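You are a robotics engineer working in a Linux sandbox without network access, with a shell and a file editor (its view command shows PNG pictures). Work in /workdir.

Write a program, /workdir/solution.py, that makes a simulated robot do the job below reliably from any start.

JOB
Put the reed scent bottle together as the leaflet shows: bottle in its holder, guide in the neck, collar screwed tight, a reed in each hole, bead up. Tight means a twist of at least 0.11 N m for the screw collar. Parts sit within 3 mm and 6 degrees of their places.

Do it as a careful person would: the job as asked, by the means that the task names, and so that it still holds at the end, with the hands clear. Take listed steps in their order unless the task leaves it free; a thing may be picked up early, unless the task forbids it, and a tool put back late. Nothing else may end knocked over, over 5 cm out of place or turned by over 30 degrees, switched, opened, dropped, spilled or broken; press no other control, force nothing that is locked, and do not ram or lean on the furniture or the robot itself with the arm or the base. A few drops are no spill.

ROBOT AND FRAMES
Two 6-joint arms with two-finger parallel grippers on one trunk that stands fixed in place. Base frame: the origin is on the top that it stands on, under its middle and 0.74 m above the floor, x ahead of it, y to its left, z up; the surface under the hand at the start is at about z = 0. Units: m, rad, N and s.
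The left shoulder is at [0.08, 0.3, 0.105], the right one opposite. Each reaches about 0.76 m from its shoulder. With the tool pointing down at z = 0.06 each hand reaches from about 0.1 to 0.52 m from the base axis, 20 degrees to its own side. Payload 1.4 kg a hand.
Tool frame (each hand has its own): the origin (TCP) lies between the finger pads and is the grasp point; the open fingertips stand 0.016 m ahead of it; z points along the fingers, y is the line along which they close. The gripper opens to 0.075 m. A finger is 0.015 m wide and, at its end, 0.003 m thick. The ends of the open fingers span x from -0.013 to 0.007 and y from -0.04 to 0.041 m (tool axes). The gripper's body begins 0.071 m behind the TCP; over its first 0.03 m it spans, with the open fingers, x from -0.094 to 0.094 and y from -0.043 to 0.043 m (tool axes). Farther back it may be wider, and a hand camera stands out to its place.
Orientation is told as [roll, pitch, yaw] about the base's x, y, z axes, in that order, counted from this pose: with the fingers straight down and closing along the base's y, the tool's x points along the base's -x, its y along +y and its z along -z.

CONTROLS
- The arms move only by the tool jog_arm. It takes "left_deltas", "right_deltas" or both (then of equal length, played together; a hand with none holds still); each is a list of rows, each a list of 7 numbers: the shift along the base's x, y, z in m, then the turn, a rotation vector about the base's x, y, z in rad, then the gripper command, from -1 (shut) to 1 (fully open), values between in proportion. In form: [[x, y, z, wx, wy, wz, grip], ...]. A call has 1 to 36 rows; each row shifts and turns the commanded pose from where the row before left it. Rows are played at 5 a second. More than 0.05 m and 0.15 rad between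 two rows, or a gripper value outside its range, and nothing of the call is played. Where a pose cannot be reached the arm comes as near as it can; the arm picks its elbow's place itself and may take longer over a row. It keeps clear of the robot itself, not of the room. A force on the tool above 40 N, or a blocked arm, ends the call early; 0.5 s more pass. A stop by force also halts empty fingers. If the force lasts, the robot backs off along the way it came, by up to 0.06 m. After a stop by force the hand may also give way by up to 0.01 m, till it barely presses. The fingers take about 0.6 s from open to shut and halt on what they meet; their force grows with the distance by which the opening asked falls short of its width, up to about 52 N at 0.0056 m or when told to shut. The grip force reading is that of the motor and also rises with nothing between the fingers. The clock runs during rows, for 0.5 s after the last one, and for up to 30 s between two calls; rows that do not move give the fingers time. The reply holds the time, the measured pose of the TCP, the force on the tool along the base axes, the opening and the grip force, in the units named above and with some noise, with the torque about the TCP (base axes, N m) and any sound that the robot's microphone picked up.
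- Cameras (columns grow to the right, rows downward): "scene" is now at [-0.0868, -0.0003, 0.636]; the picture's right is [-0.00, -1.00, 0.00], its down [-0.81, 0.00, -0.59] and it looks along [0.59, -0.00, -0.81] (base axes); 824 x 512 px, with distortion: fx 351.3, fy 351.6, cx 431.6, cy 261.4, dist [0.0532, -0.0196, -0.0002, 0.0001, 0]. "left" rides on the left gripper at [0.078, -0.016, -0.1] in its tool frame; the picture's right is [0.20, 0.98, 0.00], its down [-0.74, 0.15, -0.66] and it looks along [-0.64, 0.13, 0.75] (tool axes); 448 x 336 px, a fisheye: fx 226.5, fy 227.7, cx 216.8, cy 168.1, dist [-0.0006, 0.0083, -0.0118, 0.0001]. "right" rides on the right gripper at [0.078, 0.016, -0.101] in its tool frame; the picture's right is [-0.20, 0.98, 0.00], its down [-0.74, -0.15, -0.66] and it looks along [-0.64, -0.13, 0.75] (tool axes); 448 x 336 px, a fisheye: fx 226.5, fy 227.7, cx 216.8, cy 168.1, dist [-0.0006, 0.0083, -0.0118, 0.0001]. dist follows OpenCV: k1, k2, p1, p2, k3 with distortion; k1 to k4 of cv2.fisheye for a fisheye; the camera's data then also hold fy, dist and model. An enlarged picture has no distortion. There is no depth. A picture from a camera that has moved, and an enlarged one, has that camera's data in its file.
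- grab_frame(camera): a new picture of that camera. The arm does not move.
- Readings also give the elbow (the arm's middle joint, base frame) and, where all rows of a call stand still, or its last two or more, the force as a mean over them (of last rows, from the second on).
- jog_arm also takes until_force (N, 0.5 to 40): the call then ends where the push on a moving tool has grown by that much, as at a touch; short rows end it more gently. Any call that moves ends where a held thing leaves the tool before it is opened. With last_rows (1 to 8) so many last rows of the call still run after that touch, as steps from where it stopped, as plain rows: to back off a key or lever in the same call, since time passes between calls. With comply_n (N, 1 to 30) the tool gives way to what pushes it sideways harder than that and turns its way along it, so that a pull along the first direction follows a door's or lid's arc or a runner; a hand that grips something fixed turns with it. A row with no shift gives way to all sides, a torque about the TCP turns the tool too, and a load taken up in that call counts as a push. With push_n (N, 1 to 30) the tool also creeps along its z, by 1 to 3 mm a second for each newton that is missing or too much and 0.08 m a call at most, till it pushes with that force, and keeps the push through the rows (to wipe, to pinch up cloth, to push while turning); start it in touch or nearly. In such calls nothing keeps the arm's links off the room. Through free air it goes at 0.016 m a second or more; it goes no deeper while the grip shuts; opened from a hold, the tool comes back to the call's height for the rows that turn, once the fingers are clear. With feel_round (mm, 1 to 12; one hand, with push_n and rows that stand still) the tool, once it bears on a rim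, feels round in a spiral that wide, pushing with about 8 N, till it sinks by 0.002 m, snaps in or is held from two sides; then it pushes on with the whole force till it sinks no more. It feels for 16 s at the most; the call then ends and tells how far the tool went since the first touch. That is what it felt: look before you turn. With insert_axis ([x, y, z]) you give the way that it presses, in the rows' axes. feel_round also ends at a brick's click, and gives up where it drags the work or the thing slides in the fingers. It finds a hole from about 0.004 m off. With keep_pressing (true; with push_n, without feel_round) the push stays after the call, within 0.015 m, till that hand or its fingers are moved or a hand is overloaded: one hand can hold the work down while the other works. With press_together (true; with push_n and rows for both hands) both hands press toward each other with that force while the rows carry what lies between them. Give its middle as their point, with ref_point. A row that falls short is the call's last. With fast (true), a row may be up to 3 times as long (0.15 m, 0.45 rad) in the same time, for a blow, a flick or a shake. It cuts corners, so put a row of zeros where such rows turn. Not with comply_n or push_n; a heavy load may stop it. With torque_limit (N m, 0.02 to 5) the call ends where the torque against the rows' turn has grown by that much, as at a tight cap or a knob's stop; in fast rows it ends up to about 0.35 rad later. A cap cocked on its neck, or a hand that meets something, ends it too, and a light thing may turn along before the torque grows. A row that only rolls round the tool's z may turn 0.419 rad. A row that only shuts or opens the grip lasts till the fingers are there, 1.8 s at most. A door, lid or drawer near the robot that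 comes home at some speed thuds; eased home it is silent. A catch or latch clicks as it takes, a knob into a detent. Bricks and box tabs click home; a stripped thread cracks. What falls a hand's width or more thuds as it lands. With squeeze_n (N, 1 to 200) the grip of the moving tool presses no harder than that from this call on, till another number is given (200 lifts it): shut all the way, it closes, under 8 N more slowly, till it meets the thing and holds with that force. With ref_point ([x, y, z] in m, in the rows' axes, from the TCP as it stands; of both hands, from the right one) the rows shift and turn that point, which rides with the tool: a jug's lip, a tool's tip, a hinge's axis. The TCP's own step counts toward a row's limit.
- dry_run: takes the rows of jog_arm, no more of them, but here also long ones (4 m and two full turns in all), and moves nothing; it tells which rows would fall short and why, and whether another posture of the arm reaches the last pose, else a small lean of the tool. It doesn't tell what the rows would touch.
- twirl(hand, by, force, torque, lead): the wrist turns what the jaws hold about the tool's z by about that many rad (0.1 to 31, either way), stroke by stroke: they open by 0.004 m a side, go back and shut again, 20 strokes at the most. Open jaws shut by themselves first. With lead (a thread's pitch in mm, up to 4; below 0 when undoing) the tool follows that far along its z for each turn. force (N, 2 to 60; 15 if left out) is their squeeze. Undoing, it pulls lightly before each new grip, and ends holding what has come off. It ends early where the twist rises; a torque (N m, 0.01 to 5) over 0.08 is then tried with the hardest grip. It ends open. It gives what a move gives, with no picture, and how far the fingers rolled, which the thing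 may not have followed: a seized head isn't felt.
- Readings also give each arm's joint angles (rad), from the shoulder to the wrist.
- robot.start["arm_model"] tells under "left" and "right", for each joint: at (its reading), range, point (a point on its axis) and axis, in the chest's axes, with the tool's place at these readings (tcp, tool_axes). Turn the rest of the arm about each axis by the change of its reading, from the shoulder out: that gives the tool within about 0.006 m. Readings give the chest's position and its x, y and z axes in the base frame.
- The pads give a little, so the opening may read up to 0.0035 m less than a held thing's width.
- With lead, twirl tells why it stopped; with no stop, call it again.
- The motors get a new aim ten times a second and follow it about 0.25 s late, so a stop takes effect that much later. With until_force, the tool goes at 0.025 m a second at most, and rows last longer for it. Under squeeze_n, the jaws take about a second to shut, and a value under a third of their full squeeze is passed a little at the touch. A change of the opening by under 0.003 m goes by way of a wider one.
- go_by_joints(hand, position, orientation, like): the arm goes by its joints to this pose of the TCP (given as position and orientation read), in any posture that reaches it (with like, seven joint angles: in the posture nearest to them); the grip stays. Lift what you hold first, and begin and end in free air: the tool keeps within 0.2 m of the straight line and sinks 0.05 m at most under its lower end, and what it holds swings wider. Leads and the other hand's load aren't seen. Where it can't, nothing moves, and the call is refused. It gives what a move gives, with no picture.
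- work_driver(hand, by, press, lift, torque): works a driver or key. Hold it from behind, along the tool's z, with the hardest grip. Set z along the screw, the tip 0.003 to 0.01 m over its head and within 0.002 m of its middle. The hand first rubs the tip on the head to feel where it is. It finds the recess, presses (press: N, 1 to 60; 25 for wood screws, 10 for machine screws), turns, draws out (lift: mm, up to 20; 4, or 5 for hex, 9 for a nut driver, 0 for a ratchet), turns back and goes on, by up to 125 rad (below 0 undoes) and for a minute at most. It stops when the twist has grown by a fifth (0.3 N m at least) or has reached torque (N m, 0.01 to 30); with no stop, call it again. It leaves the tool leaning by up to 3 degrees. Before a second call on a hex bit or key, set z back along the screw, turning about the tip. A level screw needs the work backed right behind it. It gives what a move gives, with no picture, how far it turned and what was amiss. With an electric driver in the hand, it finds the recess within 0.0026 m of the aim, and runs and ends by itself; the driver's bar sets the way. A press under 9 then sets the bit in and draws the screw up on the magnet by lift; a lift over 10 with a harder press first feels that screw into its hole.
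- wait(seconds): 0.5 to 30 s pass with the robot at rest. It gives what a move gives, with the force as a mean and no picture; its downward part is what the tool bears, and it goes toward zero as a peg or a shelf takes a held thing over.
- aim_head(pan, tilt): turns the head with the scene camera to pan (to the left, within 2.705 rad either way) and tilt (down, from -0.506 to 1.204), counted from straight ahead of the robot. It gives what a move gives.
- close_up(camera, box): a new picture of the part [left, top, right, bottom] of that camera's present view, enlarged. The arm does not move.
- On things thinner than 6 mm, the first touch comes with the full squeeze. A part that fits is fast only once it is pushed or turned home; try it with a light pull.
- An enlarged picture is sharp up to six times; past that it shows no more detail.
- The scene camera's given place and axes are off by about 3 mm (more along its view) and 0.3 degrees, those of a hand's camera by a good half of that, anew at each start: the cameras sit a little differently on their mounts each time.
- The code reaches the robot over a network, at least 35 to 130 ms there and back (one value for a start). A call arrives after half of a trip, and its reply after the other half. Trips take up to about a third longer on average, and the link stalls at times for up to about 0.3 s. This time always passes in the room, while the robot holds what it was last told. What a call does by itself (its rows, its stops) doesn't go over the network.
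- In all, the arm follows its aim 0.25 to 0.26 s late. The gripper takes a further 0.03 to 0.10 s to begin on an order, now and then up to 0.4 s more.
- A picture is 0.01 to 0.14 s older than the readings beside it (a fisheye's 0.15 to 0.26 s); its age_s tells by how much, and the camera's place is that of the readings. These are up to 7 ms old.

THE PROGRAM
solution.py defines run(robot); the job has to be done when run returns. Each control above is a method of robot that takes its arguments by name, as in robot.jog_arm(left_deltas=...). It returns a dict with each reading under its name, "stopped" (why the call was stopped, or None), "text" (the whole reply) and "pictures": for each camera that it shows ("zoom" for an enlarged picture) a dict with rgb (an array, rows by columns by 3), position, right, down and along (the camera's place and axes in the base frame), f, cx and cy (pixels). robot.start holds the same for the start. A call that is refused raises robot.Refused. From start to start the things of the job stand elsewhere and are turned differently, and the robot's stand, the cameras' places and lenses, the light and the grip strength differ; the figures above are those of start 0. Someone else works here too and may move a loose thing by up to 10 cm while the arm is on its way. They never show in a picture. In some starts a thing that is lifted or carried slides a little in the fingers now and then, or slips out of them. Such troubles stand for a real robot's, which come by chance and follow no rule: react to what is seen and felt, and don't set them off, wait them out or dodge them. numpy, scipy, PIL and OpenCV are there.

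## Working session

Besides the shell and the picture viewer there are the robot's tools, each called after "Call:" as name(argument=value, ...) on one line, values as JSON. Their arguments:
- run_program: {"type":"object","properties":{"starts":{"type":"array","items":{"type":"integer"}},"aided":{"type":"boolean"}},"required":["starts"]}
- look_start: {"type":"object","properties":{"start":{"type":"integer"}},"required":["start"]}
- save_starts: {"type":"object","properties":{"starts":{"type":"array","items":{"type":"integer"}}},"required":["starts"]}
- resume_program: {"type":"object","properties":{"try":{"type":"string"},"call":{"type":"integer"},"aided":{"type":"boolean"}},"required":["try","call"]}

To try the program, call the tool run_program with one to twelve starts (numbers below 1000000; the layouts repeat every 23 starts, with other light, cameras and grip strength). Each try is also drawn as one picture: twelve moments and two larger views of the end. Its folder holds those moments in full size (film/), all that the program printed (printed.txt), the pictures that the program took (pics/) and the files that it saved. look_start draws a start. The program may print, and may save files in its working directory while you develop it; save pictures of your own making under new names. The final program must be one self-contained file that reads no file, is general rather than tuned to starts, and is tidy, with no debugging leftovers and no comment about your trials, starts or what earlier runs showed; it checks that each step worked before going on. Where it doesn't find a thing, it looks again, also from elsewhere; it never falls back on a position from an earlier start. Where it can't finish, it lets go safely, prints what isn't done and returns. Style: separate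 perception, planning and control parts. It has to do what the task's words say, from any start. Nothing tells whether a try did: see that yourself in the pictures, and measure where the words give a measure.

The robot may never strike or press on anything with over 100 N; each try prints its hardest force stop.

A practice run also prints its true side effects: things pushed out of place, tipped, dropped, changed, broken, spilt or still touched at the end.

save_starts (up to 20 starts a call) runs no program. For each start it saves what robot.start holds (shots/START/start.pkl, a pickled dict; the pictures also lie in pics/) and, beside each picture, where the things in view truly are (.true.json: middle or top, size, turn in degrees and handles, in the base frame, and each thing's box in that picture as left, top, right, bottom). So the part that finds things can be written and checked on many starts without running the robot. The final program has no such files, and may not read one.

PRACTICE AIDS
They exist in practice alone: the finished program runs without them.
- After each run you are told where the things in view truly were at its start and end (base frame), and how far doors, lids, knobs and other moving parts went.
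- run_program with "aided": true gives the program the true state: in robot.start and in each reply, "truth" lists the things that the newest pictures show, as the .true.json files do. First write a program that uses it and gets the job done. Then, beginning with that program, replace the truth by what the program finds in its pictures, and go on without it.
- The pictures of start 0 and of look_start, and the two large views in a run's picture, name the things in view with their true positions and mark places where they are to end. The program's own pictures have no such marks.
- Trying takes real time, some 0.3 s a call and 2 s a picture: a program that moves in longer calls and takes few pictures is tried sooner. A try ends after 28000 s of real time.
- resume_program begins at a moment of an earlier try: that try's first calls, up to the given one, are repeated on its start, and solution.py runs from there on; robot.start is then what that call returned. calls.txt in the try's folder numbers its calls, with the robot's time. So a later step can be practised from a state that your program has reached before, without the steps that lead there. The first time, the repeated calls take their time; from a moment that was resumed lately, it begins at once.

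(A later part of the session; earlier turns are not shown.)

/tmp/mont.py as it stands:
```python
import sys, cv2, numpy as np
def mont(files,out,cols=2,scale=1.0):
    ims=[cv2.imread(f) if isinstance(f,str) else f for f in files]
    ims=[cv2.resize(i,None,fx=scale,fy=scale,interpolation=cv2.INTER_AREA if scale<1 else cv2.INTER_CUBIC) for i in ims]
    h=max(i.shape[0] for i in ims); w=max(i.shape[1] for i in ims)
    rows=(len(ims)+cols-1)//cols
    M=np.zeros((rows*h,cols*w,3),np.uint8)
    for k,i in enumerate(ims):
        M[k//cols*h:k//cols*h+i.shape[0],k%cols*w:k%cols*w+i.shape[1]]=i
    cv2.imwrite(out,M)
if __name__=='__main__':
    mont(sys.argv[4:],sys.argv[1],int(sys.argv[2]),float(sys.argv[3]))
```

```bash
cd /workdir; d=$(ls -d runs/* | tail -1); ls $d $d/pics | head -60 | tr '\n' ' '; cat $d/printed.txt | cut -c1-420
```

```text
runs/004_start0: calls.txt film film.png pics printed.txt solution.py x.txt  runs/004_start0/pics: 000_left.json 000_left.png 000_right.json 000_right.png 000_scene.json 000_scene.png 044_left.json 044_left.png 045_zoom.json 045_zoom.png 046_zoom.json 046_zoom.png /workdir/runs/004_start0 ['.link', 'solution.py', 'printed.txt', 'pics'] True
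start 0.0 None [0.4, 0.2917, 0.115] [-0.022, -0.003, 0.005] [0.01, 0.435, 0.0, 1.333, 1.37, 1.548, 0.016] [0.4, 0.5, 0.8] [-0.01, -0.03, 0.0] 0.0749 ['scene', 'right', 'left']
zero 1.0s 0.8 None [0.4002, 0.2914, 0.115] [-0.024, -0.003, 0.005] [0.012, 0.435, 0.0, 1.333, 1.37, 1.546, 0.016] [-0.1, 0.4, 0.5] [0.0, 0.01, 0.02] 0.0749 []
clock: 0.8
left_position: [0.4002, 0.2914, 0.115]
left_orientation: [-0.024, -0.003, 0.005]
left_ft_force: [-0.1, 0.4, 0.5]
left_mean force: [0.11, -0.16, -0.46]
left_wrist_torque: [0.0, 0.01, 0.02]
left_grip_width: 0.0749
left_gripper_force: 0.0
left_joint angles: [0.012, 0.435, 0.0, 1.333, 1.37, 1.546, 0.016]
left_elbow: [0.1921, 0.2979, 0.3467]
right_position: [0.3995, -0.2921, 0.1222]
right_orientation: [0.021, 0.009, -0.007]
right_ft_force: [0.0, 0.1, -0.1]
right_mean force: [-0.15, -0.19, 0.0]
right_wrist_torque: [-0.01, 0.01, -0.02]
right_grip_width: 0.0748
right_gripper_force: 0.2
right_joint angles: [0.01, 0.447, 0.0, 1.288, 1.415, 1.548, 0.017]
right_elbow: [0.1948, -0.2996, 0.3444]
left joints allow a turn about the tool's z of: [2.094, -2.094]
chest position: [0.0, 0.0002, 0.1051]
chest axes: [[1.0, 0.0, 0.0], [0.0, 1.0, 0.0], [0.0, 0.0, 1.0]]
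head pan, tilt: [-0.005, 0.941]
zero 0.8s 1.6 None [0.4002, 0.2914, 0.115] [-0.024, -0.003, 0.005] [0.012, 0.435, 0.0, 1.333, 1.37, 1.546, 0.016] [1.1, 0.5, -0.1] [0.01, 0.03, 0.0] 0.0749 []
up20 0.8s 2.3 None [0.4038, 0.2916, 0.1312] [-0.024, -0.025, 0.005] [0.01, 0.435, 0.0, 1.265, 1.417, 1.546, 0.016] [-3.0, 0.2, -2.0] [0.0, -0.05, -0.01] 0.0749 []
zero 0.8s 3.1 None [0.4011, 0.2916, 0.1317] [-0.024, -0.014, 0.005] [0.01, 0.435, 0.0, 1.264, 1.429, 1.546, 0.016] [-3.4, 0.0, -2.7] [0.01, -0.07, 0.01] 0.0749 []
back80 1.1s 4.0 None [0.3134, 0.2917, 0.14] [-0.023, 0.026, 0.001] [0.016, 0.119, 0.0, 1.646, 1.403, 1.546, 0.016] [1.8, 0.4, 2.8] [-0.02, 0.04, 0.0] 0.0749 []
zero 1.0s 4.8 None [0.3161, 0.2915, 0.1381] [-0.023, 0.012, 0.002] [0.016, 0.119, 0.0, 1.651, 1.384, 1.546, 0.017] [1.9, 0.6, 1.7] [-0.01, 0.07, -0.02] 0.0749 []
x+2 1.1s 5.5 None [0.317, 0.2915, 0.1376] [-0.023, 0.01, 0.002] [0.016, 0.119, 0.0, 1.651, 1.382, 1.546, 0.017] [1.5, -0.2, 1.8] [-0.03, 0.08, -0.02] 0.0749 []
x+2 2.1s 6.3 None [0.3172, 0.2918, 0.1375] [-0.023, 0.01, 0.004] [0.014, 0.119, 0.0, 1.651, 1.381, 1.546, 0.016] [-0.7, 0.1, 0.7] [0.02, 0.07, -0.01] 0.0749 []
x+2 1.0s 7.0 None [0.3173, 0.2915, 0.1375] [-0.023, 0.01, 0.002] [0.014, 0.12, 0.0, 1.651, 1.381, 1.546, 0.016] [-3.8, 0.2, -0.7] [-0.01, 0.05, -0.02] 0.0749 []
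x+2 1.1s 7.8 None [0.3176, 0.2919, 0.1359] [-0.023, 0.018, 0.003] [0.014, 0.127, 0.0, 1.649, 1.381, 1.546, 0.016] [-4.6, 0.0, -2.6] [0.0, 0.08, -0.03] 0.0749 []
x+2 1.5s 8.5 None [0.3194, 0.2918, 0.1354] [-0.023, 0.018, 0.003] [0.012, 0.136, 0.0, 1.642, 1.381, 1.546, 0.016] [-3.5, 0.7, -1.3] [-0.01, 0.1, -0.01] 0.0749 []
x+2 1.1s 9.3 None [0.3223, 0.2917, 0.1361] [-0.023, 0.014, 0.002] [0.014, 0.143, 0.0, 1.632, 1.381, 1.546, 0.016] [-4.3, 0.4, -2.9] [0.01, 0.05, 0.01] 0.0749 []
x+2 1.0s 10.1 None [0.3243, 0.2918, 0.1363] [-0.023, 0.013, 0.004] [0.014, 0.15, 0.0, 1.621, 1.381, 1.546, 0.016] [-3.6, 0.0, -1.6] [-0.01, 0.08, -0.01] 0.0749 []
x+2 1.3s 10.8 None [0.3268, 0.2919, 0.1357] [-0.023, 0.013, 0.004] [0.012, 0.159, 0.0, 1.613, 1.381, 1.546, 0.016] [-4.6, -0.1, -1.8] [0.0, 0.04, 0.0] 0.0749 []
y+2 1.7s 11.6 None [0.3276, 0.2924, 0.1363] [-0.023, 0.011, 0.005] [0.01, 0.159, 0.0, 1.611, 1.381, 1.546, 0.016] [-5.2, 0.1, -2.8] [-0.03, 0.03, 0.03] 0.0749 []
y+2 0.9s 12.3 None [0.3277, 0.2928, 0.1364] [-0.022, 0.009, 0.005] [0.01, 0.159, 0.0, 1.609, 1.381, 1.548, 0.016] [-4.3, -0.5, -2.2] [-0.01, 0.02, -0.02] 0.0749 []
y+2 1.0s 13.1 None [0.3279, 0.294, 0.1365] [-0.023, 0.008, 0.009] [0.005, 0.159, 0.0, 1.609, 1.381, 1.548, 0.014] [-4.0, -0.9, -1.4] [0.0, 0.05, 0.02] 0.0749 []
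y+2 1.0s 13.8 None [0.3277, 0.2966, 0.1363] [-0.023, 0.008, 0.01] [-0.002, 0.159, 0.0, 1.609, 1.381, 1.548, 0.007] [-4.5, -0.3, -1.4] [0.0, 0.04, 0.05] 0.0749 []
y+2 1.1s 14.6 None [0.328, 0.2985, 0.1362] [-0.023, 0.008, 0.01] [-0.009, 0.161, 0.0, 1.609, 1.381, 1.548, 0.002] [-4.1, -1.3, -2.3] [-0.03, 0.06, 0.05] 0.0749 []
y+2 1.1s 15.4 None [0.3282, 0.301, 0.1362] [-0.023, 0.008, 0.01] [-0.016, 0.161, 0.0, 1.609, 1.382, 1.548, -0.005] [-3.2, -0.9, -1.8] [0.01, 0.04, 0.06] 0.0749 []
y+2 1.0s 16.1 None [0.3282, 0.3029, 0.1365] [-0.023, 0.008, 0.009] [-0.023, 0.161, 0.0, 1.607, 1.382, 1.548, -0.014] [-4.0, -1.3, -1.9] [-0.01, 0.02, 0.03] 0.0749 []
y+2 1.6s 16.9 None [0.3283, 0.3039, 0.1363] [-0.023, 0.007, 0.009] [-0.026, 0.161, 0.0, 1.607, 1.381, 1.548, -0.017] [-3.4, -1.6, -2.0] [0.0, 0.06, 0.0] 0.0749 []
y-2 0.9s 17.6 None [0.3284, 0.3039, 0.1359] [-0.023, 0.008, 0.009] [-0.026, 0.162, 0.0, 1.607, 1.381, 1.548, -0.017] [-4.3, -0.6, -3.0] [-0.01, 0.05, 0.06] 0.0749 []
y-2 1.0s 18.4 None [0.3285, 0.3037, 0.1359] [-0.023, 0.008, 0.009] [-0.026, 0.162, 0.0, 1.607, 1.381, 1.548, -0.017] [-2.3, -0.2, -1.4] [0.03, 0.0, -0.03] 0.0749 []
y-2 1.0s 19.1 None [0.3286, 0.3024, 0.1362] [-0.023, 0.009, 0.003] [-0.021, 0.162, 0.0, 1.607, 1.381, 1.548, -0.016] [-3.5, -0.8, -2.0] [-0.03, 0.01, 0.02] 0.0749 []
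y-2 1.1s 19.9 None [0.3287, 0.3021, 0.1362] [-0.023, 0.009, 0.003] [-0.019, 0.162, 0.0, 1.607, 1.381, 1.548, -0.016] [-3.9, 1.2, -1.6] [0.0, 0.04, -0.04] 0.0749 []
y-2 1.0s 20.6 None [0.329, 0.3008, 0.1362] [-0.023, 0.009, 0.0] [-0.014, 0.162, 0.0, 1.606, 1.381, 1.548, -0.014] [-3.5, -0.1, -1.4] [-0.02, 0.06, -0.07] 0.0749 []
y-2 1.0s 21.4 None [0.3286, 0.2985, 0.1363] [-0.023, 0.009, 0.0] [-0.007, 0.162, 0.0, 1.606, 1.381, 1.548, -0.009] [-3.3, 0.4, -2.0] [0.01, 0.06, -0.05] 0.0749 []
y-2 1.7s 22.2 None [0.3289, 0.2963, 0.1362] [-0.023, 0.009, 0.0] [0.0, 0.162, 0.0, 1.606, 1.381, 1.548, 0.0] [-3.9, 0.9, -1.6] [0.01, 0.05, -0.05] 0.0749 []
y-2 1.1s 22.9 None [0.3289, 0.2949, 0.1363] [-0.023, 0.009, 0.002] [0.003, 0.162, 0.0, 1.606, 1.381, 1.546, 0.005] [-3.5, 0.9, -1.9] [-0.02, 0.05, -0.04] 0.0749 []
z-2 1.2s 23.7 None [0.329, 0.2947, 0.1362] [-0.023, 0.007, 0.002] [0.005, 0.162, 0.0, 1.606, 1.381, 1.546, 0.007] [-1.4, 1.6, -1.2] [0.01, 0.06, -0.06] 0.0749 []
z-2 1.1s 24.4 None [0.3299, 0.2944, 0.1361] [-0.023, 0.003, 0.002] [0.005, 0.164, 0.0, 1.606, 1.377, 1.546, 0.007] [-1.6, 0.7, -0.3] [-0.01, 0.09, -0.04] 0.0749 []
z-2 1.0s 25.2 None [0.332, 0.2944, 0.1356] [-0.025, -0.004, 0.002] [0.005, 0.164, 0.0, 1.606, 1.368, 1.546, 0.007] [-0.8, 1.1, 1.5] [0.0, 0.06, -0.02] 0.0749 []
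z-2 1.0s 25.9 None [0.3335, 0.2943, 0.1351] [-0.025, -0.01, 0.002] [0.005, 0.164, 0.0, 1.607, 1.361, 1.546, 0.007] [-0.6, 1.6, 2.5] [0.02, 0.07, -0.05] 0.0749 []
z-2 1.0s 26.7 None [0.3332, 0.294, 0.1323] [-0.025, -0.009, 0.002] [0.005, 0.164, 0.0, 1.618, 1.351, 1.546, 0.007] [0.5, 0.3, 1.5] [-0.01, 0.09, 0.0] 0.0749 []
z-2 2.1s 27.4 None [0.3336, 0.2941, 0.1311] [-0.025, -0.009, 0.002] [0.007, 0.164, 0.0, 1.623, 1.346, 1.546, 0.007] [0.2, 0.2, 2.2] [0.01, 0.09, -0.03] 0.0749 []
wait 30.0 None [0.3338, 0.294, 0.1308] [-0.025, -0.01, 0.002] [0.007, 0.164, 0.0, 1.623, 1.344, 1.546, 0.007] [0.1, 0.6, 1.0] [-0.01, 0.12, -0.06] 0.0749 []
clock: 30.0
left_position: [0.3338, 0.294, 0.1308]
left_orientation: [-0.025, -0.01, 0.002]
left_ft_force: [0.1, 0.6, 1.0]
left_mean force: [0.53, 0.54, 1.79]
left_wrist_torque: [-0.01, 0.12, -0.06]
left_grip_width: 0.0749
left_gripper_force: 0.1
left_joint angles: [0.007, 0.164, 0.0, 1.623, 1.344, 1.546, 0.007]
left_elbow: [0.1243, 0.3017, 0.3688]
right_position: [0.3995, -0.2921, 0.1222]
right_orientation: [0.021, 0.009, -0.007]
right_ft_force: [-0.2, 0.7, 0.0]
right_mean force: [0.06, 0.15, 0.07]
right_wrist_torque: [-0.04, -0.03, 0.04]
right_grip_width: 0.0748
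right_gripper_force: 0.1
right_joint angles: [0.01, 0.447, 0.0, 1.288, 1.415, 1.548, 0.017]
right_elbow: [0.1948, -0.2996, 0.3444]
chest position: [0.0, 0.0002, 0.1051]
chest axes: [[1.0, 0.0, 0.0], [0.0, 1.0, 0.0], [0.0, 0.0, 1.0]]
head pan, tilt: [-0.005, 0.941]
{'stopped': None, 'text': 'left hand would fall short: row 1 (row 1: joint 4 at its end (1 is at the shoulder); short by 0.149 m and 0.0 rad; no clear posture reaches the last pose from here)', 'left hand would fall short': 'row 1 (row 1: joint 4 at its end (1 is at the shoulder); short by 0.149 m and 0.0 rad; no clear posture reaches the last pose from here)', 'pictures': {}}
1.9427051544189453 {'stopped': None, 'text': 'taken', 'taken': ''}
1.97859525680542 1.40 times; it has an f, cx and cy of its own {'position': array([0.2542, 0.2797, 0.2306]), 'right': array([-0.2031,  0.9788, -0.0263]), 'down': array([0.7318, 0.1696, 0.66  ]), 'along': array([ 0.6505,  0.1148, -0.7508]), 'f': 318.2, 'cx': 216.1, 'cy': 337.4, 'age_s': 0.212, 'rgb': (448, 448, 3)}
1.707916259765625 1.97 times; it has an f, cx and cy of its own {'position': array([0.2542, 0.2797, 0.2306]), 'right': array([-0.2031,  0.9788, -0.0263]), 'down': array([0.7318, 0.1696, 0.66  ]), 'along': array([ 0.6505,  0.1148, -0.7508]), 'f': 445.1, 'cx': -175.4, 'cy': 552.2, 'age_s': 0.229, 'rgb': (448, 448, 3)}
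clock: 31.3
left_position: [0.3337, 0.2939, 0.1306]
left_orientation: [-0.025, -0.009, 0.002]
left_ft_force: [0.0, 0.9, 2.2]
left_wrist_torque: [0.0, 0.11, -0.03]
left_grip_width: 0.0749
left_gripper_force: 0.0
left_joint angles: [0.007, 0.164, 0.0, 1.625, 1.344, 1.548, 0.007]
left_elbow: [0.1225, 0.2995, 0.3654]
right_position: [0.3995, -0.2921, 0.1222]
right_orientation: [0.021, 0.009, -0.007]
right_ft_force: [0.0, -0.8, 1.4]
right_wrist_torque: [-0.02, 0.01, 0.01]
right_grip_width: 0.0748
right_gripper_force: 0.1
right_joint angles: [0.01, 0.447, 0.0, 1.288, 1.415, 1.548, 0.017]
right_elbow: [0.1948, -0.2996, 0.3444]
chest position: [0.0, 0.0002, 0.1051]
chest axes: [[1.0, 0.0, 0.0], [0.0, 1.0, 0.0], [0.0, 0.0, 1.0]]
head pan, tilt: [0.0, 0.998] []
joints 32.6 None [0.1993, 0.4952, 0.201] [-0.005, -0.48, 0.983] [-0.949, -0.351, 0.0, 1.833, 1.18, 1.581, 0.03] [1.2, 2.3, 2.5] [-0.1, 0.01, -0.06] 0.0749 []
clock: 32.6
left_position: [0.1993, 0.4952, 0.201]
left_orientation: [-0.005, -0.48, 0.983]
left_ft_force: [1.2, 2.3, 2.5]
left_wrist_torque: [-0.1, 0.01, -0.06]
left_grip_width: 0.0749
left_gripper_force: 0.1
left_joint angles: [-0.949, -0.351, 0.0, 1.833, 1.18, 1.581, 0.03]
left_elbow: [0.0207, 0.2418, 0.3524]
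right_position: [0.3995, -0.292, 0.1222]
right_orientation: [0.021, 0.009, -0.007]
right_ft_force: [0.7, -0.1, 0.6]
right_wrist_torque: [0.05, -0.03, 0.02]
right_grip_width: 0.0748
right_gripper_force: 0.0
right_joint angles: [0.01, 0.447, 0.0, 1.288, 1.415, 1.548, 0.017]
right_elbow: [0.1948, -0.2996, 0.3444]
chest position: [0.0, 0.0002, 0.1051]
chest axes: [[1.0, 0.0001, 0.0], [-0.0001, 1.0, 0.0], [0.0, 0.0, 1.0]]
head pan, tilt: [0.0, 0.998]
zero 1.9s 33.4 None [0.2, 0.4965, 0.2014] [-0.005, -0.485, 0.983] [-0.949, -0.351, 0.0, 1.833, 1.175, 1.581, 0.03] [-0.4, 1.9, 2.1] [-0.1, 0.04, -0.04] 0.0749 []
```

```bash
cd /workdir; cat > /tmp/a.py <<'E'
import pickle, numpy as np
np.set_printoptions(precision=4,suppress=True,linewidth=200)
for i in (0,1,3,7,12,17,22):
    s=pickle.load(open(f'shots/{i}/start.pkl','rb'))
    for h in ('left','right'):
        m=s['arm_model'][h]; P=np.array(m['point']); A=np.array(m['axis']); q=np.array(m['at']); T=np.array(m['tool_axes']); tcp=np.array(m['tcp'])
        up=P[3]-P[1]; fo=P[4]-P[3]
        # wrist point: on axis 5 nearest axis 6
        t=np.linalg.lstsq(np.c_[A[5],-A[6]],P[6]-P[5],rcond=None)[0]; W=P[5]+t[0]*A[5]; W2=P[6]+t[1]*A[6]
        d=W-P[4]
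        print(i,h[0],P[0],P[1],round(np.linalg.norm(up),4),round(np.linalg.norm(fo),4),round(np.arccos(up@fo/np.linalg.norm(up)/np.linalg.norm(fo))-q[3],4),np.array([np.linalg.norm(d),d@A[5],d@A[4],np.linalg.norm(W-W2)]),T@(tcp-W),T.T@(tcp-W),s['chest position'], np.round(np.array(s[h+'_position'])-tcp-s['chest position'],4))
E
python3 /tmp/a.py
```

```text
0 l [ 0.06    0.3    -0.0409] [0.08   0.2998 0.    ] 0.264 0.2523 -0.2399 [ 0.074 -0.     0.     0.   ] [ 0.044  -0.0001  0.1663] [ 0.0428 -0.0001  0.1666] [0.0, 0.0002, 0.1051] [ 0.     -0.0002 -0.0002]
0 r [ 0.06   -0.3    -0.0409] [ 0.08   -0.2998  0.    ] 0.264 0.2522 -0.2401 [ 0.074  -0.      0.      0.0001] [ 0.044  -0.0001  0.1662] [ 0.0471 -0.0001  0.1654] [0.0, 0.0002, 0.1051] [-0.0001 -0.0003 -0.0002]
1 l [ 0.06    0.3    -0.0409] [0.08   0.2997 0.    ] 0.264 0.2523 -0.2399 [ 0.074  -0.0001  0.0001  0.    ] [ 0.044  -0.0001  0.1663] [ 0.0451 -0.0001  0.166 ] [-0.0, 0.0001, 0.105] [-0.0001 -0.0001 -0.0001]
1 r [ 0.06   -0.3    -0.0409] [ 0.0693 -0.3177  0.    ] 0.2641 0.2522 -0.2402 [ 0.074   0.     -0.0001  0.    ] [ 0.044  -0.      0.1663] [ 0.0454 -0.0001  0.1659] [-0.0, 0.0001, 0.105] [ 0.0002 -0.0001  0.0001]
3 l [ 0.06    0.3    -0.0409] [0.08   0.2998 0.    ] 0.264 0.2522 -0.2404 [0.074  0.0001 0.0001 0.    ] [ 0.0441 -0.      0.1663] [ 0.045 -0.     0.166] [0.0001, -0.0001, 0.1048] [-0.0001  0.0003  0.0002]
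3 r [ 0.06   -0.3    -0.0409] [ 0.08   -0.2998  0.    ] 0.264 0.2523 -0.2401 [ 0.074  -0.      0.      0.0001] [0.0441 0.     0.1663] [0.046  0.     0.1658] [0.0001, -0.0001, 0.1048] [0.0001 0.0002 0.0001]
7 l [ 0.06    0.3    -0.0409] [0.08   0.2997 0.    ] 0.264 0.2523 -0.2403 [ 0.074  -0.      0.0001  0.    ] [0.044  0.     0.1663] [0.0425 0.     0.1667] [-0.0002, -0.0, 0.1048] [0.0001 0.     0.0001]
7 r [ 0.06   -0.3    -0.0409] [ 0.0704 -0.3171  0.    ] 0.2641 0.2523 -0.2398 [ 0.0739 -0.      0.      0.    ] [0.0441 0.0001 0.1663] [0.0404 0.0001 0.1673] [-0.0002, -0.0, 0.1048] [0.0003 0.     0.0003]
12 l [ 0.06    0.3    -0.0409] [0.08   0.2998 0.    ] 0.264 0.2523 -0.2402 [ 0.0741 -0.      0.0001  0.    ] [ 0.044  -0.0001  0.1663] [ 0.042  -0.0001  0.1668] [-0.0001, 0.0001, 0.105] [ 0.0001 -0.0003  0.0001]
12 r [ 0.06   -0.3    -0.0409] [ 0.0693 -0.3177  0.    ] 0.264 0.2523 -0.2405 [0.0741 0.0001 0.     0.0001] [ 0.0441 -0.      0.1662] [ 0.0482 -0.0001  0.1651] [-0.0001, 0.0001, 0.105] [0.0001 0.0001 0.    ]
17 l [ 0.06    0.3    -0.0409] [0.08   0.2997 0.    ] 0.264 0.2522 -0.24 [ 0.074  -0.      0.0001  0.    ] [ 0.0439 -0.      0.1662] [ 0.0439 -0.      0.1662] [-0.0002, 0.0, 0.1051] [0.0003 0.0001 0.    ]
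17 r [ 0.06   -0.3    -0.0409] [ 0.0796 -0.2958  0.    ] 0.264 0.2523 -0.2398 [ 0.0739  0.0001 -0.0001  0.0001] [0.044  0.     0.1664] [0.0479 0.     0.1653] [-0.0002, 0.0, 0.1051] [ 0.0001 -0.0001 -0.0001]
22 l [ 0.06    0.3    -0.0409] [0.08   0.2998 0.    ] 0.264 0.2523 -0.2396 [0.074 0.    0.    0.   ] [0.044  0.     0.1663] [0.0433 0.     0.1664] [-0.0, 0.0001, 0.105] [ 0.0002 -0.0001  0.    ]
22 r [ 0.06   -0.3    -0.0409] [ 0.08   -0.2997  0.    ] 0.264 0.2523 -0.2402 [ 0.0739  0.     -0.0001  0.    ] [ 0.044  -0.      0.1664] [ 0.0446 -0.      0.1662] [-0.0, 0.0001, 0.105] [-0.0001 -0.0001  0.0001]
```

```bash
cd /workdir; mkdir -p dev; cat > dev/kin.py <<'E'
import numpy as np, cv2
from scipy.spatial.transform import Rotation
X,Y,Z=np.eye(3)
DOWN=np.diag([-1.,1,-1])
def rot(v): return cv2.Rodrigues(np.asarray(v,float).reshape(3))[0]
def rotvec(R): return Rotation.from_matrix(R).as_rotvec()
def pose(p=(0,0,0),R=np.eye(3)):
    T=np.eye(4); T[:3,:3]=R; T[:3,3]=p; return T
def inv(T): return pose(-T[:3,:3].T@T[:3,3],T[:3,:3].T)
def apply(T,P): return np.asarray(P)@T[:3,:3].T+T[:3,3]
def wrap(a,period=2*np.pi): return (a+period/2)%period-period/2
def from_rpy(o): return rot(o[2]*Z)@rot(o[1]*Y)@rot(o[0]*X)@DOWN
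def to_rpy(R): return Rotation.from_matrix(R@DOWN).as_euler('xyz')
BASE={'left':np.array([.06,.3,.105]),'right':np.array([.06,-.3,.105])}
UP,FORE,BEND,WR=.264,.25225,.2402,.074
TOOL=np.array([.044,0,.1663])
LO=np.array([-2.58,-1.536,.035,-1.536,-1.536,-2.059]); HI=np.array([2.58,2.059,3.054,1.536,1.536,2.059])
def joints(r,h):
    q=np.array(r[h+'_joint angles']); s=1 if h=='left' else -1
    return np.array([-s*q[0],q[1],q[3],q[4],s*(q[5]-np.pi/2),s*q[6]])
def native(a,h):
    s=1 if h=='left' else -1
    return [-s*a[0],a[1],0,a[2],a[3],s*a[4]+np.pi/2,s*a[5]]
def chain(a,h):
    R0=rot(a[0]*Z); p0=BASE[h]; p1=p0+R0@[.02,0,0]
    p2=p1+UP*R0@[np.sin(a[1]),0,np.cos(a[1])]
    f=a[1]+a[2]-BEND
    p3=p2+FORE*R0@[np.sin(f),0,np.cos(f)]
    R3=R0@rot((a[1]+a[2]+a[3]-np.pi)*Y); p4=p3-WR*R3[:,2]
    R4=R3@rot(a[4]*X); R=R4@rot(a[5]*Z)@DOWN
    return np.array([p0,p1,p2,p3,p4,p4]),np.array([Z,R0[:,1],R0[:,1],R0[:,1],R3[:,0],R4[:,2]]),pose(p4+R@TOOL,R)
def fk(a,h): return chain(a,h)[2]
def jac(a,h):
    P,A,T=chain(a,h); return np.vstack([np.cross(A,T[:3,3]-P).T,A.T])
def ik(T,h,back=False):
    W=T[:3,3]-T[:3,:3]@TOOL-BASE[h]
    a0=np.arctan2(W[1],W[0]); r=np.hypot(W[0],W[1])
    if back: a0=wrap(a0+np.pi); r=-r
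    M=rot(-a0*Z)@T[:3,:3]@DOWN
    phi=np.arctan2(M[0,2],M[2,2]); a4=-np.arcsin(np.clip(M[1,2],-1,1)); a5=np.arctan2(M[1,0],M[1,1])
    x=r-.02+WR*np.sin(phi); z=W[2]+WR*np.cos(phi); d=np.hypot(x,z)
    c=(d*d-UP*UP-FORE*FORE)/(2*UP*FORE)
    if abs(c)>1: return None
    b=np.arccos(c); a1=np.arctan2(x,z)-np.arctan2(FORE*np.sin(b),UP+FORE*np.cos(b)); a2=b+BEND
    return np.array([a0,a1,a2,phi+np.pi-a1-a2,a4,a5])
def margin(a): return -1 if a is None else min((a-LO).min(),(HI-a).min())
def read_pose(r,h): return pose(r[h+'_position'],from_rpy(r[h+'_orientation']))
E
cat > dev/t1.py <<'E'
import sys; sys.path.insert(0,'/workdir/dev')
from kin import *
import pickle
np.set_printoptions(precision=4,suppress=True,linewidth=200)
for i in (0,1,7):
    s=pickle.load(open(f'/workdir/shots/{i}/start.pkl','rb'))
    for h in BASE:
        a=joints(s,h); T=read_pose(s,h); print(ik(T,h)-a, fk(a,h)[:3,3]-T[:3,3])
        p=s['pictures'][h]; C=pose(p['position'],np.c_[p['right'],p['down'],p['along']]); M=inv(T)@C; print('   ',M[:3,3],M[:3,:3].T.ravel())
E
python3 dev/t1.py
cat > solution.py <<'E'
import sys; sys.path.insert(0,'/workdir/dev')
from kin import *
import pickle
def run(robot):
    log=[]; rng=np.random.default_rng(1)
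    truth={t['name']:t for t in robot.start['truth']}
    H=np.array(truth['bottle holder']['centre'])
    def rec(kind,r,**k): log.append(dict(kind=kind,r=r,**k)); return r
    def goj(h,T):
        r=robot.go_by_joints(hand=h,position=list(T[:3,3]),orientation=list(to_rpy(T[:3,:3])),like=native(ik(T,h),h)); return r
    park={h:fk([s*1.1,-.5,1.7,1.2,0,0],h) for h,s in (('left',1),('right',-1))}
    for h in park:
        robot.jog_arm(**{h+'_deltas':[[0,0,.02,0,0,0,1],[0,0,.02,0,-.1,0,1],[0,0,.02,0,-.1,0,1],[0,0,.02,0,-.1,0,1],[0,0,.02,0,-.1,0,1]]})
        goj(h,park[h])
    robot.aim_head(pan=0,tilt=1.0)
    robot.wait(seconds=.5)
    sc=rec('scene',robot.grab_frame(camera='scene'))['pictures']['scene']
    def px(p,P):
        d=np.array([p['right'],p['down'],p['along']])@(P-p['position']); return p['f']*d[:2]/d[2]+[p['cx'],p['cy']],p['f']/d[2]
    for n,rad in (('bottle holder',.08),('diffuser bottle',.06),('reed guide',.03),('screw collar',.035),('reed rack',.14)):
        c,s=px(sc,np.array(truth[n]['centre'])+[0,0,.04*(n=='reed rack')])
        rec('zoom '+n,robot.close_up(camera='scene',box=[int(v) for v in (c[0]-rad*s,c[1]-rad*s,c[0]+rad*s,c[1]+rad*s)]))
    for h in ('left','right'):
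        n=0; cmd=park[h]
        while n<14:
            d=H-BASE[h]; az=np.arctan2(d[1],d[0])
            R=rot(az*Z)@rot(-rng.uniform(0,.7)*Y)@rot(rng.uniform(-.3,.3)*X)@rot(rng.uniform(-1.3,1.3)*Z)@DOWN
            T=pose(H-R@[rng.uniform(-.03,.0),rng.uniform(-.02,.02),rng.uniform(.12,.2)],R)
            if margin(ik(T,h))<.05 or T[2,3]<.11: continue
            n+=1
            try: r=goj(h,T)
            except robot.Refused as e: print(e); continue
            rec('go',r,h=h,cmd=T.copy())
            r=robot.wait(seconds=1); rec('wait',r,h=h,cmd=T.copy())
            p=robot.grab_frame(camera=h); rec('view',r,h=h,pic=p['pictures'][h])
            for k in range(2):
                a=ik(T,h)+rng.choice([-1,1],6)*rng.uniform(.03,.07,6)
                if margin(a)<.02: continue
                T2=fk(a,h); row=np.r_[T2[:3,3]-T[:3,3],rotvec(T2[:3,:3]@T[:3,:3].T)]/2
                r=robot.jog_arm(**{h+'_deltas':[list(row)+[1]]*2+[[0]*6+[1]]*3}); T=T2
                rec('jog',r,h=h,cmd=T.copy())
            if n%3==0:
                p=robot.grab_frame(camera=h); rec('view',r,h=h,pic=p['pictures'][h])
        goj(h,park[h])
    pickle.dump((robot.start,log),open('log.pkl','wb'))
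E
```

```text
[-0.0015 -0.     -0.0005  0.0008  0.0008  0.0005] [ 0.0001  0.0004 -0.0001]
    [ 0.0786 -0.0166 -0.1005] [ 0.2018  0.9794  0.0026 -0.738   0.1539 -0.657  -0.6439  0.1306  0.7538]
[-0.0004 -0.0005  0.001  -0.0002  0.0004  0.0004] [0.0002 0.0001 0.    ]
    [ 0.0771  0.0168 -0.1013] [-0.2039  0.979   0.001  -0.7383 -0.153  -0.6568 -0.6429 -0.1347  0.7541]
[ 0.0002  0.0003 -0.0005  0.0004 -0.0003 -0.0002] [-0. -0. -0.]
    [ 0.0773 -0.016  -0.1011] [ 0.2026  0.9792  0.0005 -0.7375  0.1529 -0.6578 -0.6443  0.1329  0.7532]
[ 0.0009  0.0016 -0.0016  0.0009 -0.0006 -0.0009] [-0.0003  0.0001  0.0001]
    [ 0.0788  0.0162 -0.1008] [-0.2024  0.9793 -0.0003 -0.7369 -0.1526 -0.6585 -0.645  -0.1331  0.7526]
[-0.0001 -0.0004  0.002  -0.0013 -0.0001 -0.0009] [0.0002 0.     0.0004]
    [ 0.0777 -0.0164 -0.1009] [ 0.2043  0.9789  0.0001 -0.7378  0.1541 -0.6571 -0.6433  0.1343  0.7537]
[ 0.0008 -0.0001  0.0007  0.0006 -0.0005 -0.0006] [ 0.0001 -0.0004  0.0001]
    [ 0.0775  0.0165 -0.1013] [-0.2023  0.9794 -0.0011 -0.7381 -0.1532 -0.6571 -0.6437 -0.1321  0.7538]
```

Call:
run_program(starts=[0,23], aided=true)

```text
start 0: the program ran to its end; ended at 178 s after 160 calls; force stops 0; side effects: none; picture: runs/005_start0/film.png
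truly, at the start (base frame, m): diffuser bottle middle [0.229, 0.178, 0.044], turned -113.0 degrees; reed guide middle [0.339, 0.388, 0.011], turned 103.0 degrees; diffuser reed middle [0.319, -0.163, 0.089], turned -80.0 degrees; diffuser reed middle [0.325, -0.196, 0.089], turned -80.0 degrees; diffuser reed middle [0.334, -0.228, 0.089], turned -65.0 degrees; diffuser reed middle [0.336, -0.263, 0.089], turned -80.0 degrees; diffuser reed middle [0.342, -0.297, 0.089], turned -80.0 degrees; screw collar middle [0.292, 0.271, 0.01], turned 110.0 degrees; reed rack middle [0.332, -0.229, 0.022], turned -80.0 degrees; leaflet middle [0.591, 0.157, 0.133], turned -77.0 degrees; bottle holder middle [0.35, 0.02, 0.016], turned -90.0 degrees
truly, at the end (base frame, m): diffuser bottle middle [0.229, 0.178, 0.044], turned -113.0 degrees; reed guide middle [0.339, 0.388, 0.011], turned 103.0 degrees; diffuser reed middle [0.406, -0.368, 0.089], turned -97.0 degrees; diffuser reed middle [0.388, -0.395, 0.089], turned -77.0 degrees; diffuser reed middle [0.373, -0.424, 0.089], turned -95.0 degrees; diffuser reed middle [0.355, -0.455, 0.089], turned -100.0 degrees; diffuser reed middle [0.337, -0.486, 0.088], turned -96.0 degrees; screw collar middle [0.292, 0.271, 0.01], turned 110.0 degrees; reed rack middle [0.372, -0.425, 0.022], turned -119.0 degrees

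start 23: the program ran to its end; ended at 187 s after 160 calls; force stops 0; side effects: none; picture: runs/005_start23/film.png
truly, at the start (base frame, m): diffuser bottle middle [0.229, 0.178, 0.044], turned -113.0 degrees; reed guide middle [0.339, 0.388, 0.011], turned 103.0 degrees; diffuser reed middle [0.319, -0.163, 0.089], turned -80.0 degrees; diffuser reed middle [0.325, -0.196, 0.089], turned -80.0 degrees; diffuser reed middle [0.331, -0.23, 0.089], turned -80.0 degrees; diffuser reed middle [0.336, -0.263, 0.089], turned -80.0 degrees; diffuser reed middle [0.342, -0.297, 0.089], turned -80.0 degrees; screw collar middle [0.292, 0.271, 0.01], turned 110.0 degrees; reed rack middle [0.332, -0.229, 0.022], turned -80.0 degrees; leaflet middle [0.591, 0.157, 0.133], turned -77.0 degrees; bottle holder middle [0.35, 0.02, 0.016], turned -90.0 degrees
truly, at the end (base frame, m): diffuser bottle middle [0.229, 0.178, 0.044], turned -113.0 degrees; reed guide middle [0.339, 0.388, 0.011], turned 103.0 degrees; diffuser reed middle [0.387, -0.391, 0.088], turned -92.0 degrees; diffuser reed middle [0.375, -0.425, 0.089], turned -145.0 degrees; diffuser reed middle [0.362, -0.45, 0.088], turned -137.0 degrees; diffuser reed middle [0.346, -0.484, 0.089], turned -111.0 degrees; diffuser reed middle [0.334, -0.513, 0.088], turned -92.0 degrees; screw collar middle [0.292, 0.271, 0.01], turned 110.0 degrees; reed rack middle [0.361, -0.453, 0.022], turned -115.0 degrees
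```

```bash
cd /workdir; ls -l --time-style=full-iso runs/*/solution.py runs/*/film.png | tail -8
```

```text
-rw-r--r-- 1 agent agent  827303 1970-01-01 00:00:00.000000000 +0000 runs/003_start6/film.png
-rw-r--r-- 1 agent agent     675 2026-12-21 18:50:19.729422083 +0000 runs/003_start6/solution.py
-rw-r--r-- 1 agent agent 1099468 1970-01-01 00:00:00.000000000 +0000 runs/004_start0/film.png
-rw-r--r-- 1 agent agent    1877 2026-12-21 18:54:36.786558499 +0000 runs/004_start0/solution.py
-rw-r--r-- 1 agent agent 1319928 1970-01-01 00:00:00.000000000 +0000 runs/005_start0/film.png
-rw-r--r-- 1 agent agent    2550 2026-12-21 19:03:22.198565148 +0000 runs/005_start0/solution.py
-rw-r--r-- 1 agent agent 1344300 1970-01-01 00:00:00.000000000 +0000 runs/005_start23/film.png
-rw-r--r-- 1 agent agent    2550 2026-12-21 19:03:18.871569150 +0000 runs/005_start23/solution.py
```

```bash
cd /workdir; cat > dev/t2.py <<'E'
import sys; sys.path.insert(0,'/workdir/dev'); sys.path.insert(0,'/tmp')
from kin import *
import pickle
from mont import mont
np.set_printoptions(precision=1,suppress=True,linewidth=200)
for run in ('005_start0','005_start23'):
    st,log=pickle.load(open(f'/workdir/runs/{run}/log.pkl','rb'))
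    for h in BASE:
        prev=None; rows=[]; gw=[]
        for e in log:
            if e.get('h')!=h or e['kind']=='view': continue
            a=ik(read_pose(e['r'],h),h); c=ik(e['cmd'],h)
            if e['kind']=='jog': rows.append(np.r_[np.sign(c-prev[1]),(c-a)*1000,a])
            if e['kind']=='wait': gw.append((a-prev[0])*1000)
            prev=(a,c)
        rows=np.array(rows)
        print(run,h,'settle after go',np.abs(gw).mean(0))
        for s in (1,-1):
            print('  dir',s,' '.join('%6.1f+-%4.1f'%(np.median(rows[rows[:,j]==s,6+j]),np.std(rows[rows[:,j]==s,6+j])) for j in range(6)))
    if run=='005_start0':
        mont([e['pic']['rgb'][...,::-1] for e in log if e['kind']=='view'][::3],'/tmp/m1.png',4,0.9)
E
python3 dev/t2.py; cp /tmp/mont.py dev/
```

```text
005_start0 left settle after go [ 0.7  1.7  3.5 21.  20.8 37.8]
  dir 1    7.9+- 3.4   10.9+- 5.1   15.9+- 5.1   20.6+- 5.6   20.3+- 2.0   12.9+- 2.6
  dir -1   -6.3+- 3.2  -16.5+- 5.9  -20.6+- 5.6  -23.8+- 4.7  -20.8+- 5.7  -14.3+- 3.3
005_start0 right settle after go [ 1.2  1.7  3.5 21.2 16.5 44. ]
  dir 1    3.9+- 2.6   20.4+- 4.3   11.1+- 6.6   15.5+- 7.5   20.3+- 4.3   15.0+- 3.4
  dir -1   -6.8+- 4.0  -22.0+- 6.5  -19.6+- 9.6  -17.1+- 5.0  -17.7+- 4.1  -12.8+- 2.2
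005_start23 left settle after go [ 0.9  1.5  2.9 20.8 22.4 37. ]
  dir 1    7.2+- 3.4   14.2+- 5.4   15.7+- 4.3   22.1+- 6.0   21.4+- 2.8   12.8+- 3.7
  dir -1   -4.9+- 2.7  -20.0+- 6.1  -23.3+- 6.1  -23.0+- 6.0  -22.0+- 4.1  -14.5+- 4.3
005_start23 right settle after go [ 1.   1.2  2.  22.1 16.8 42.8]
  dir 1    6.1+- 4.0   18.1+- 7.1   10.6+- 6.5   17.9+- 5.1   20.7+- 3.5   11.5+- 3.9
  dir -1   -4.2+- 2.9  -20.1+- 6.6  -18.7+- 8.7  -18.8+- 5.4  -20.7+- 3.1  -11.2+- 4.2
```

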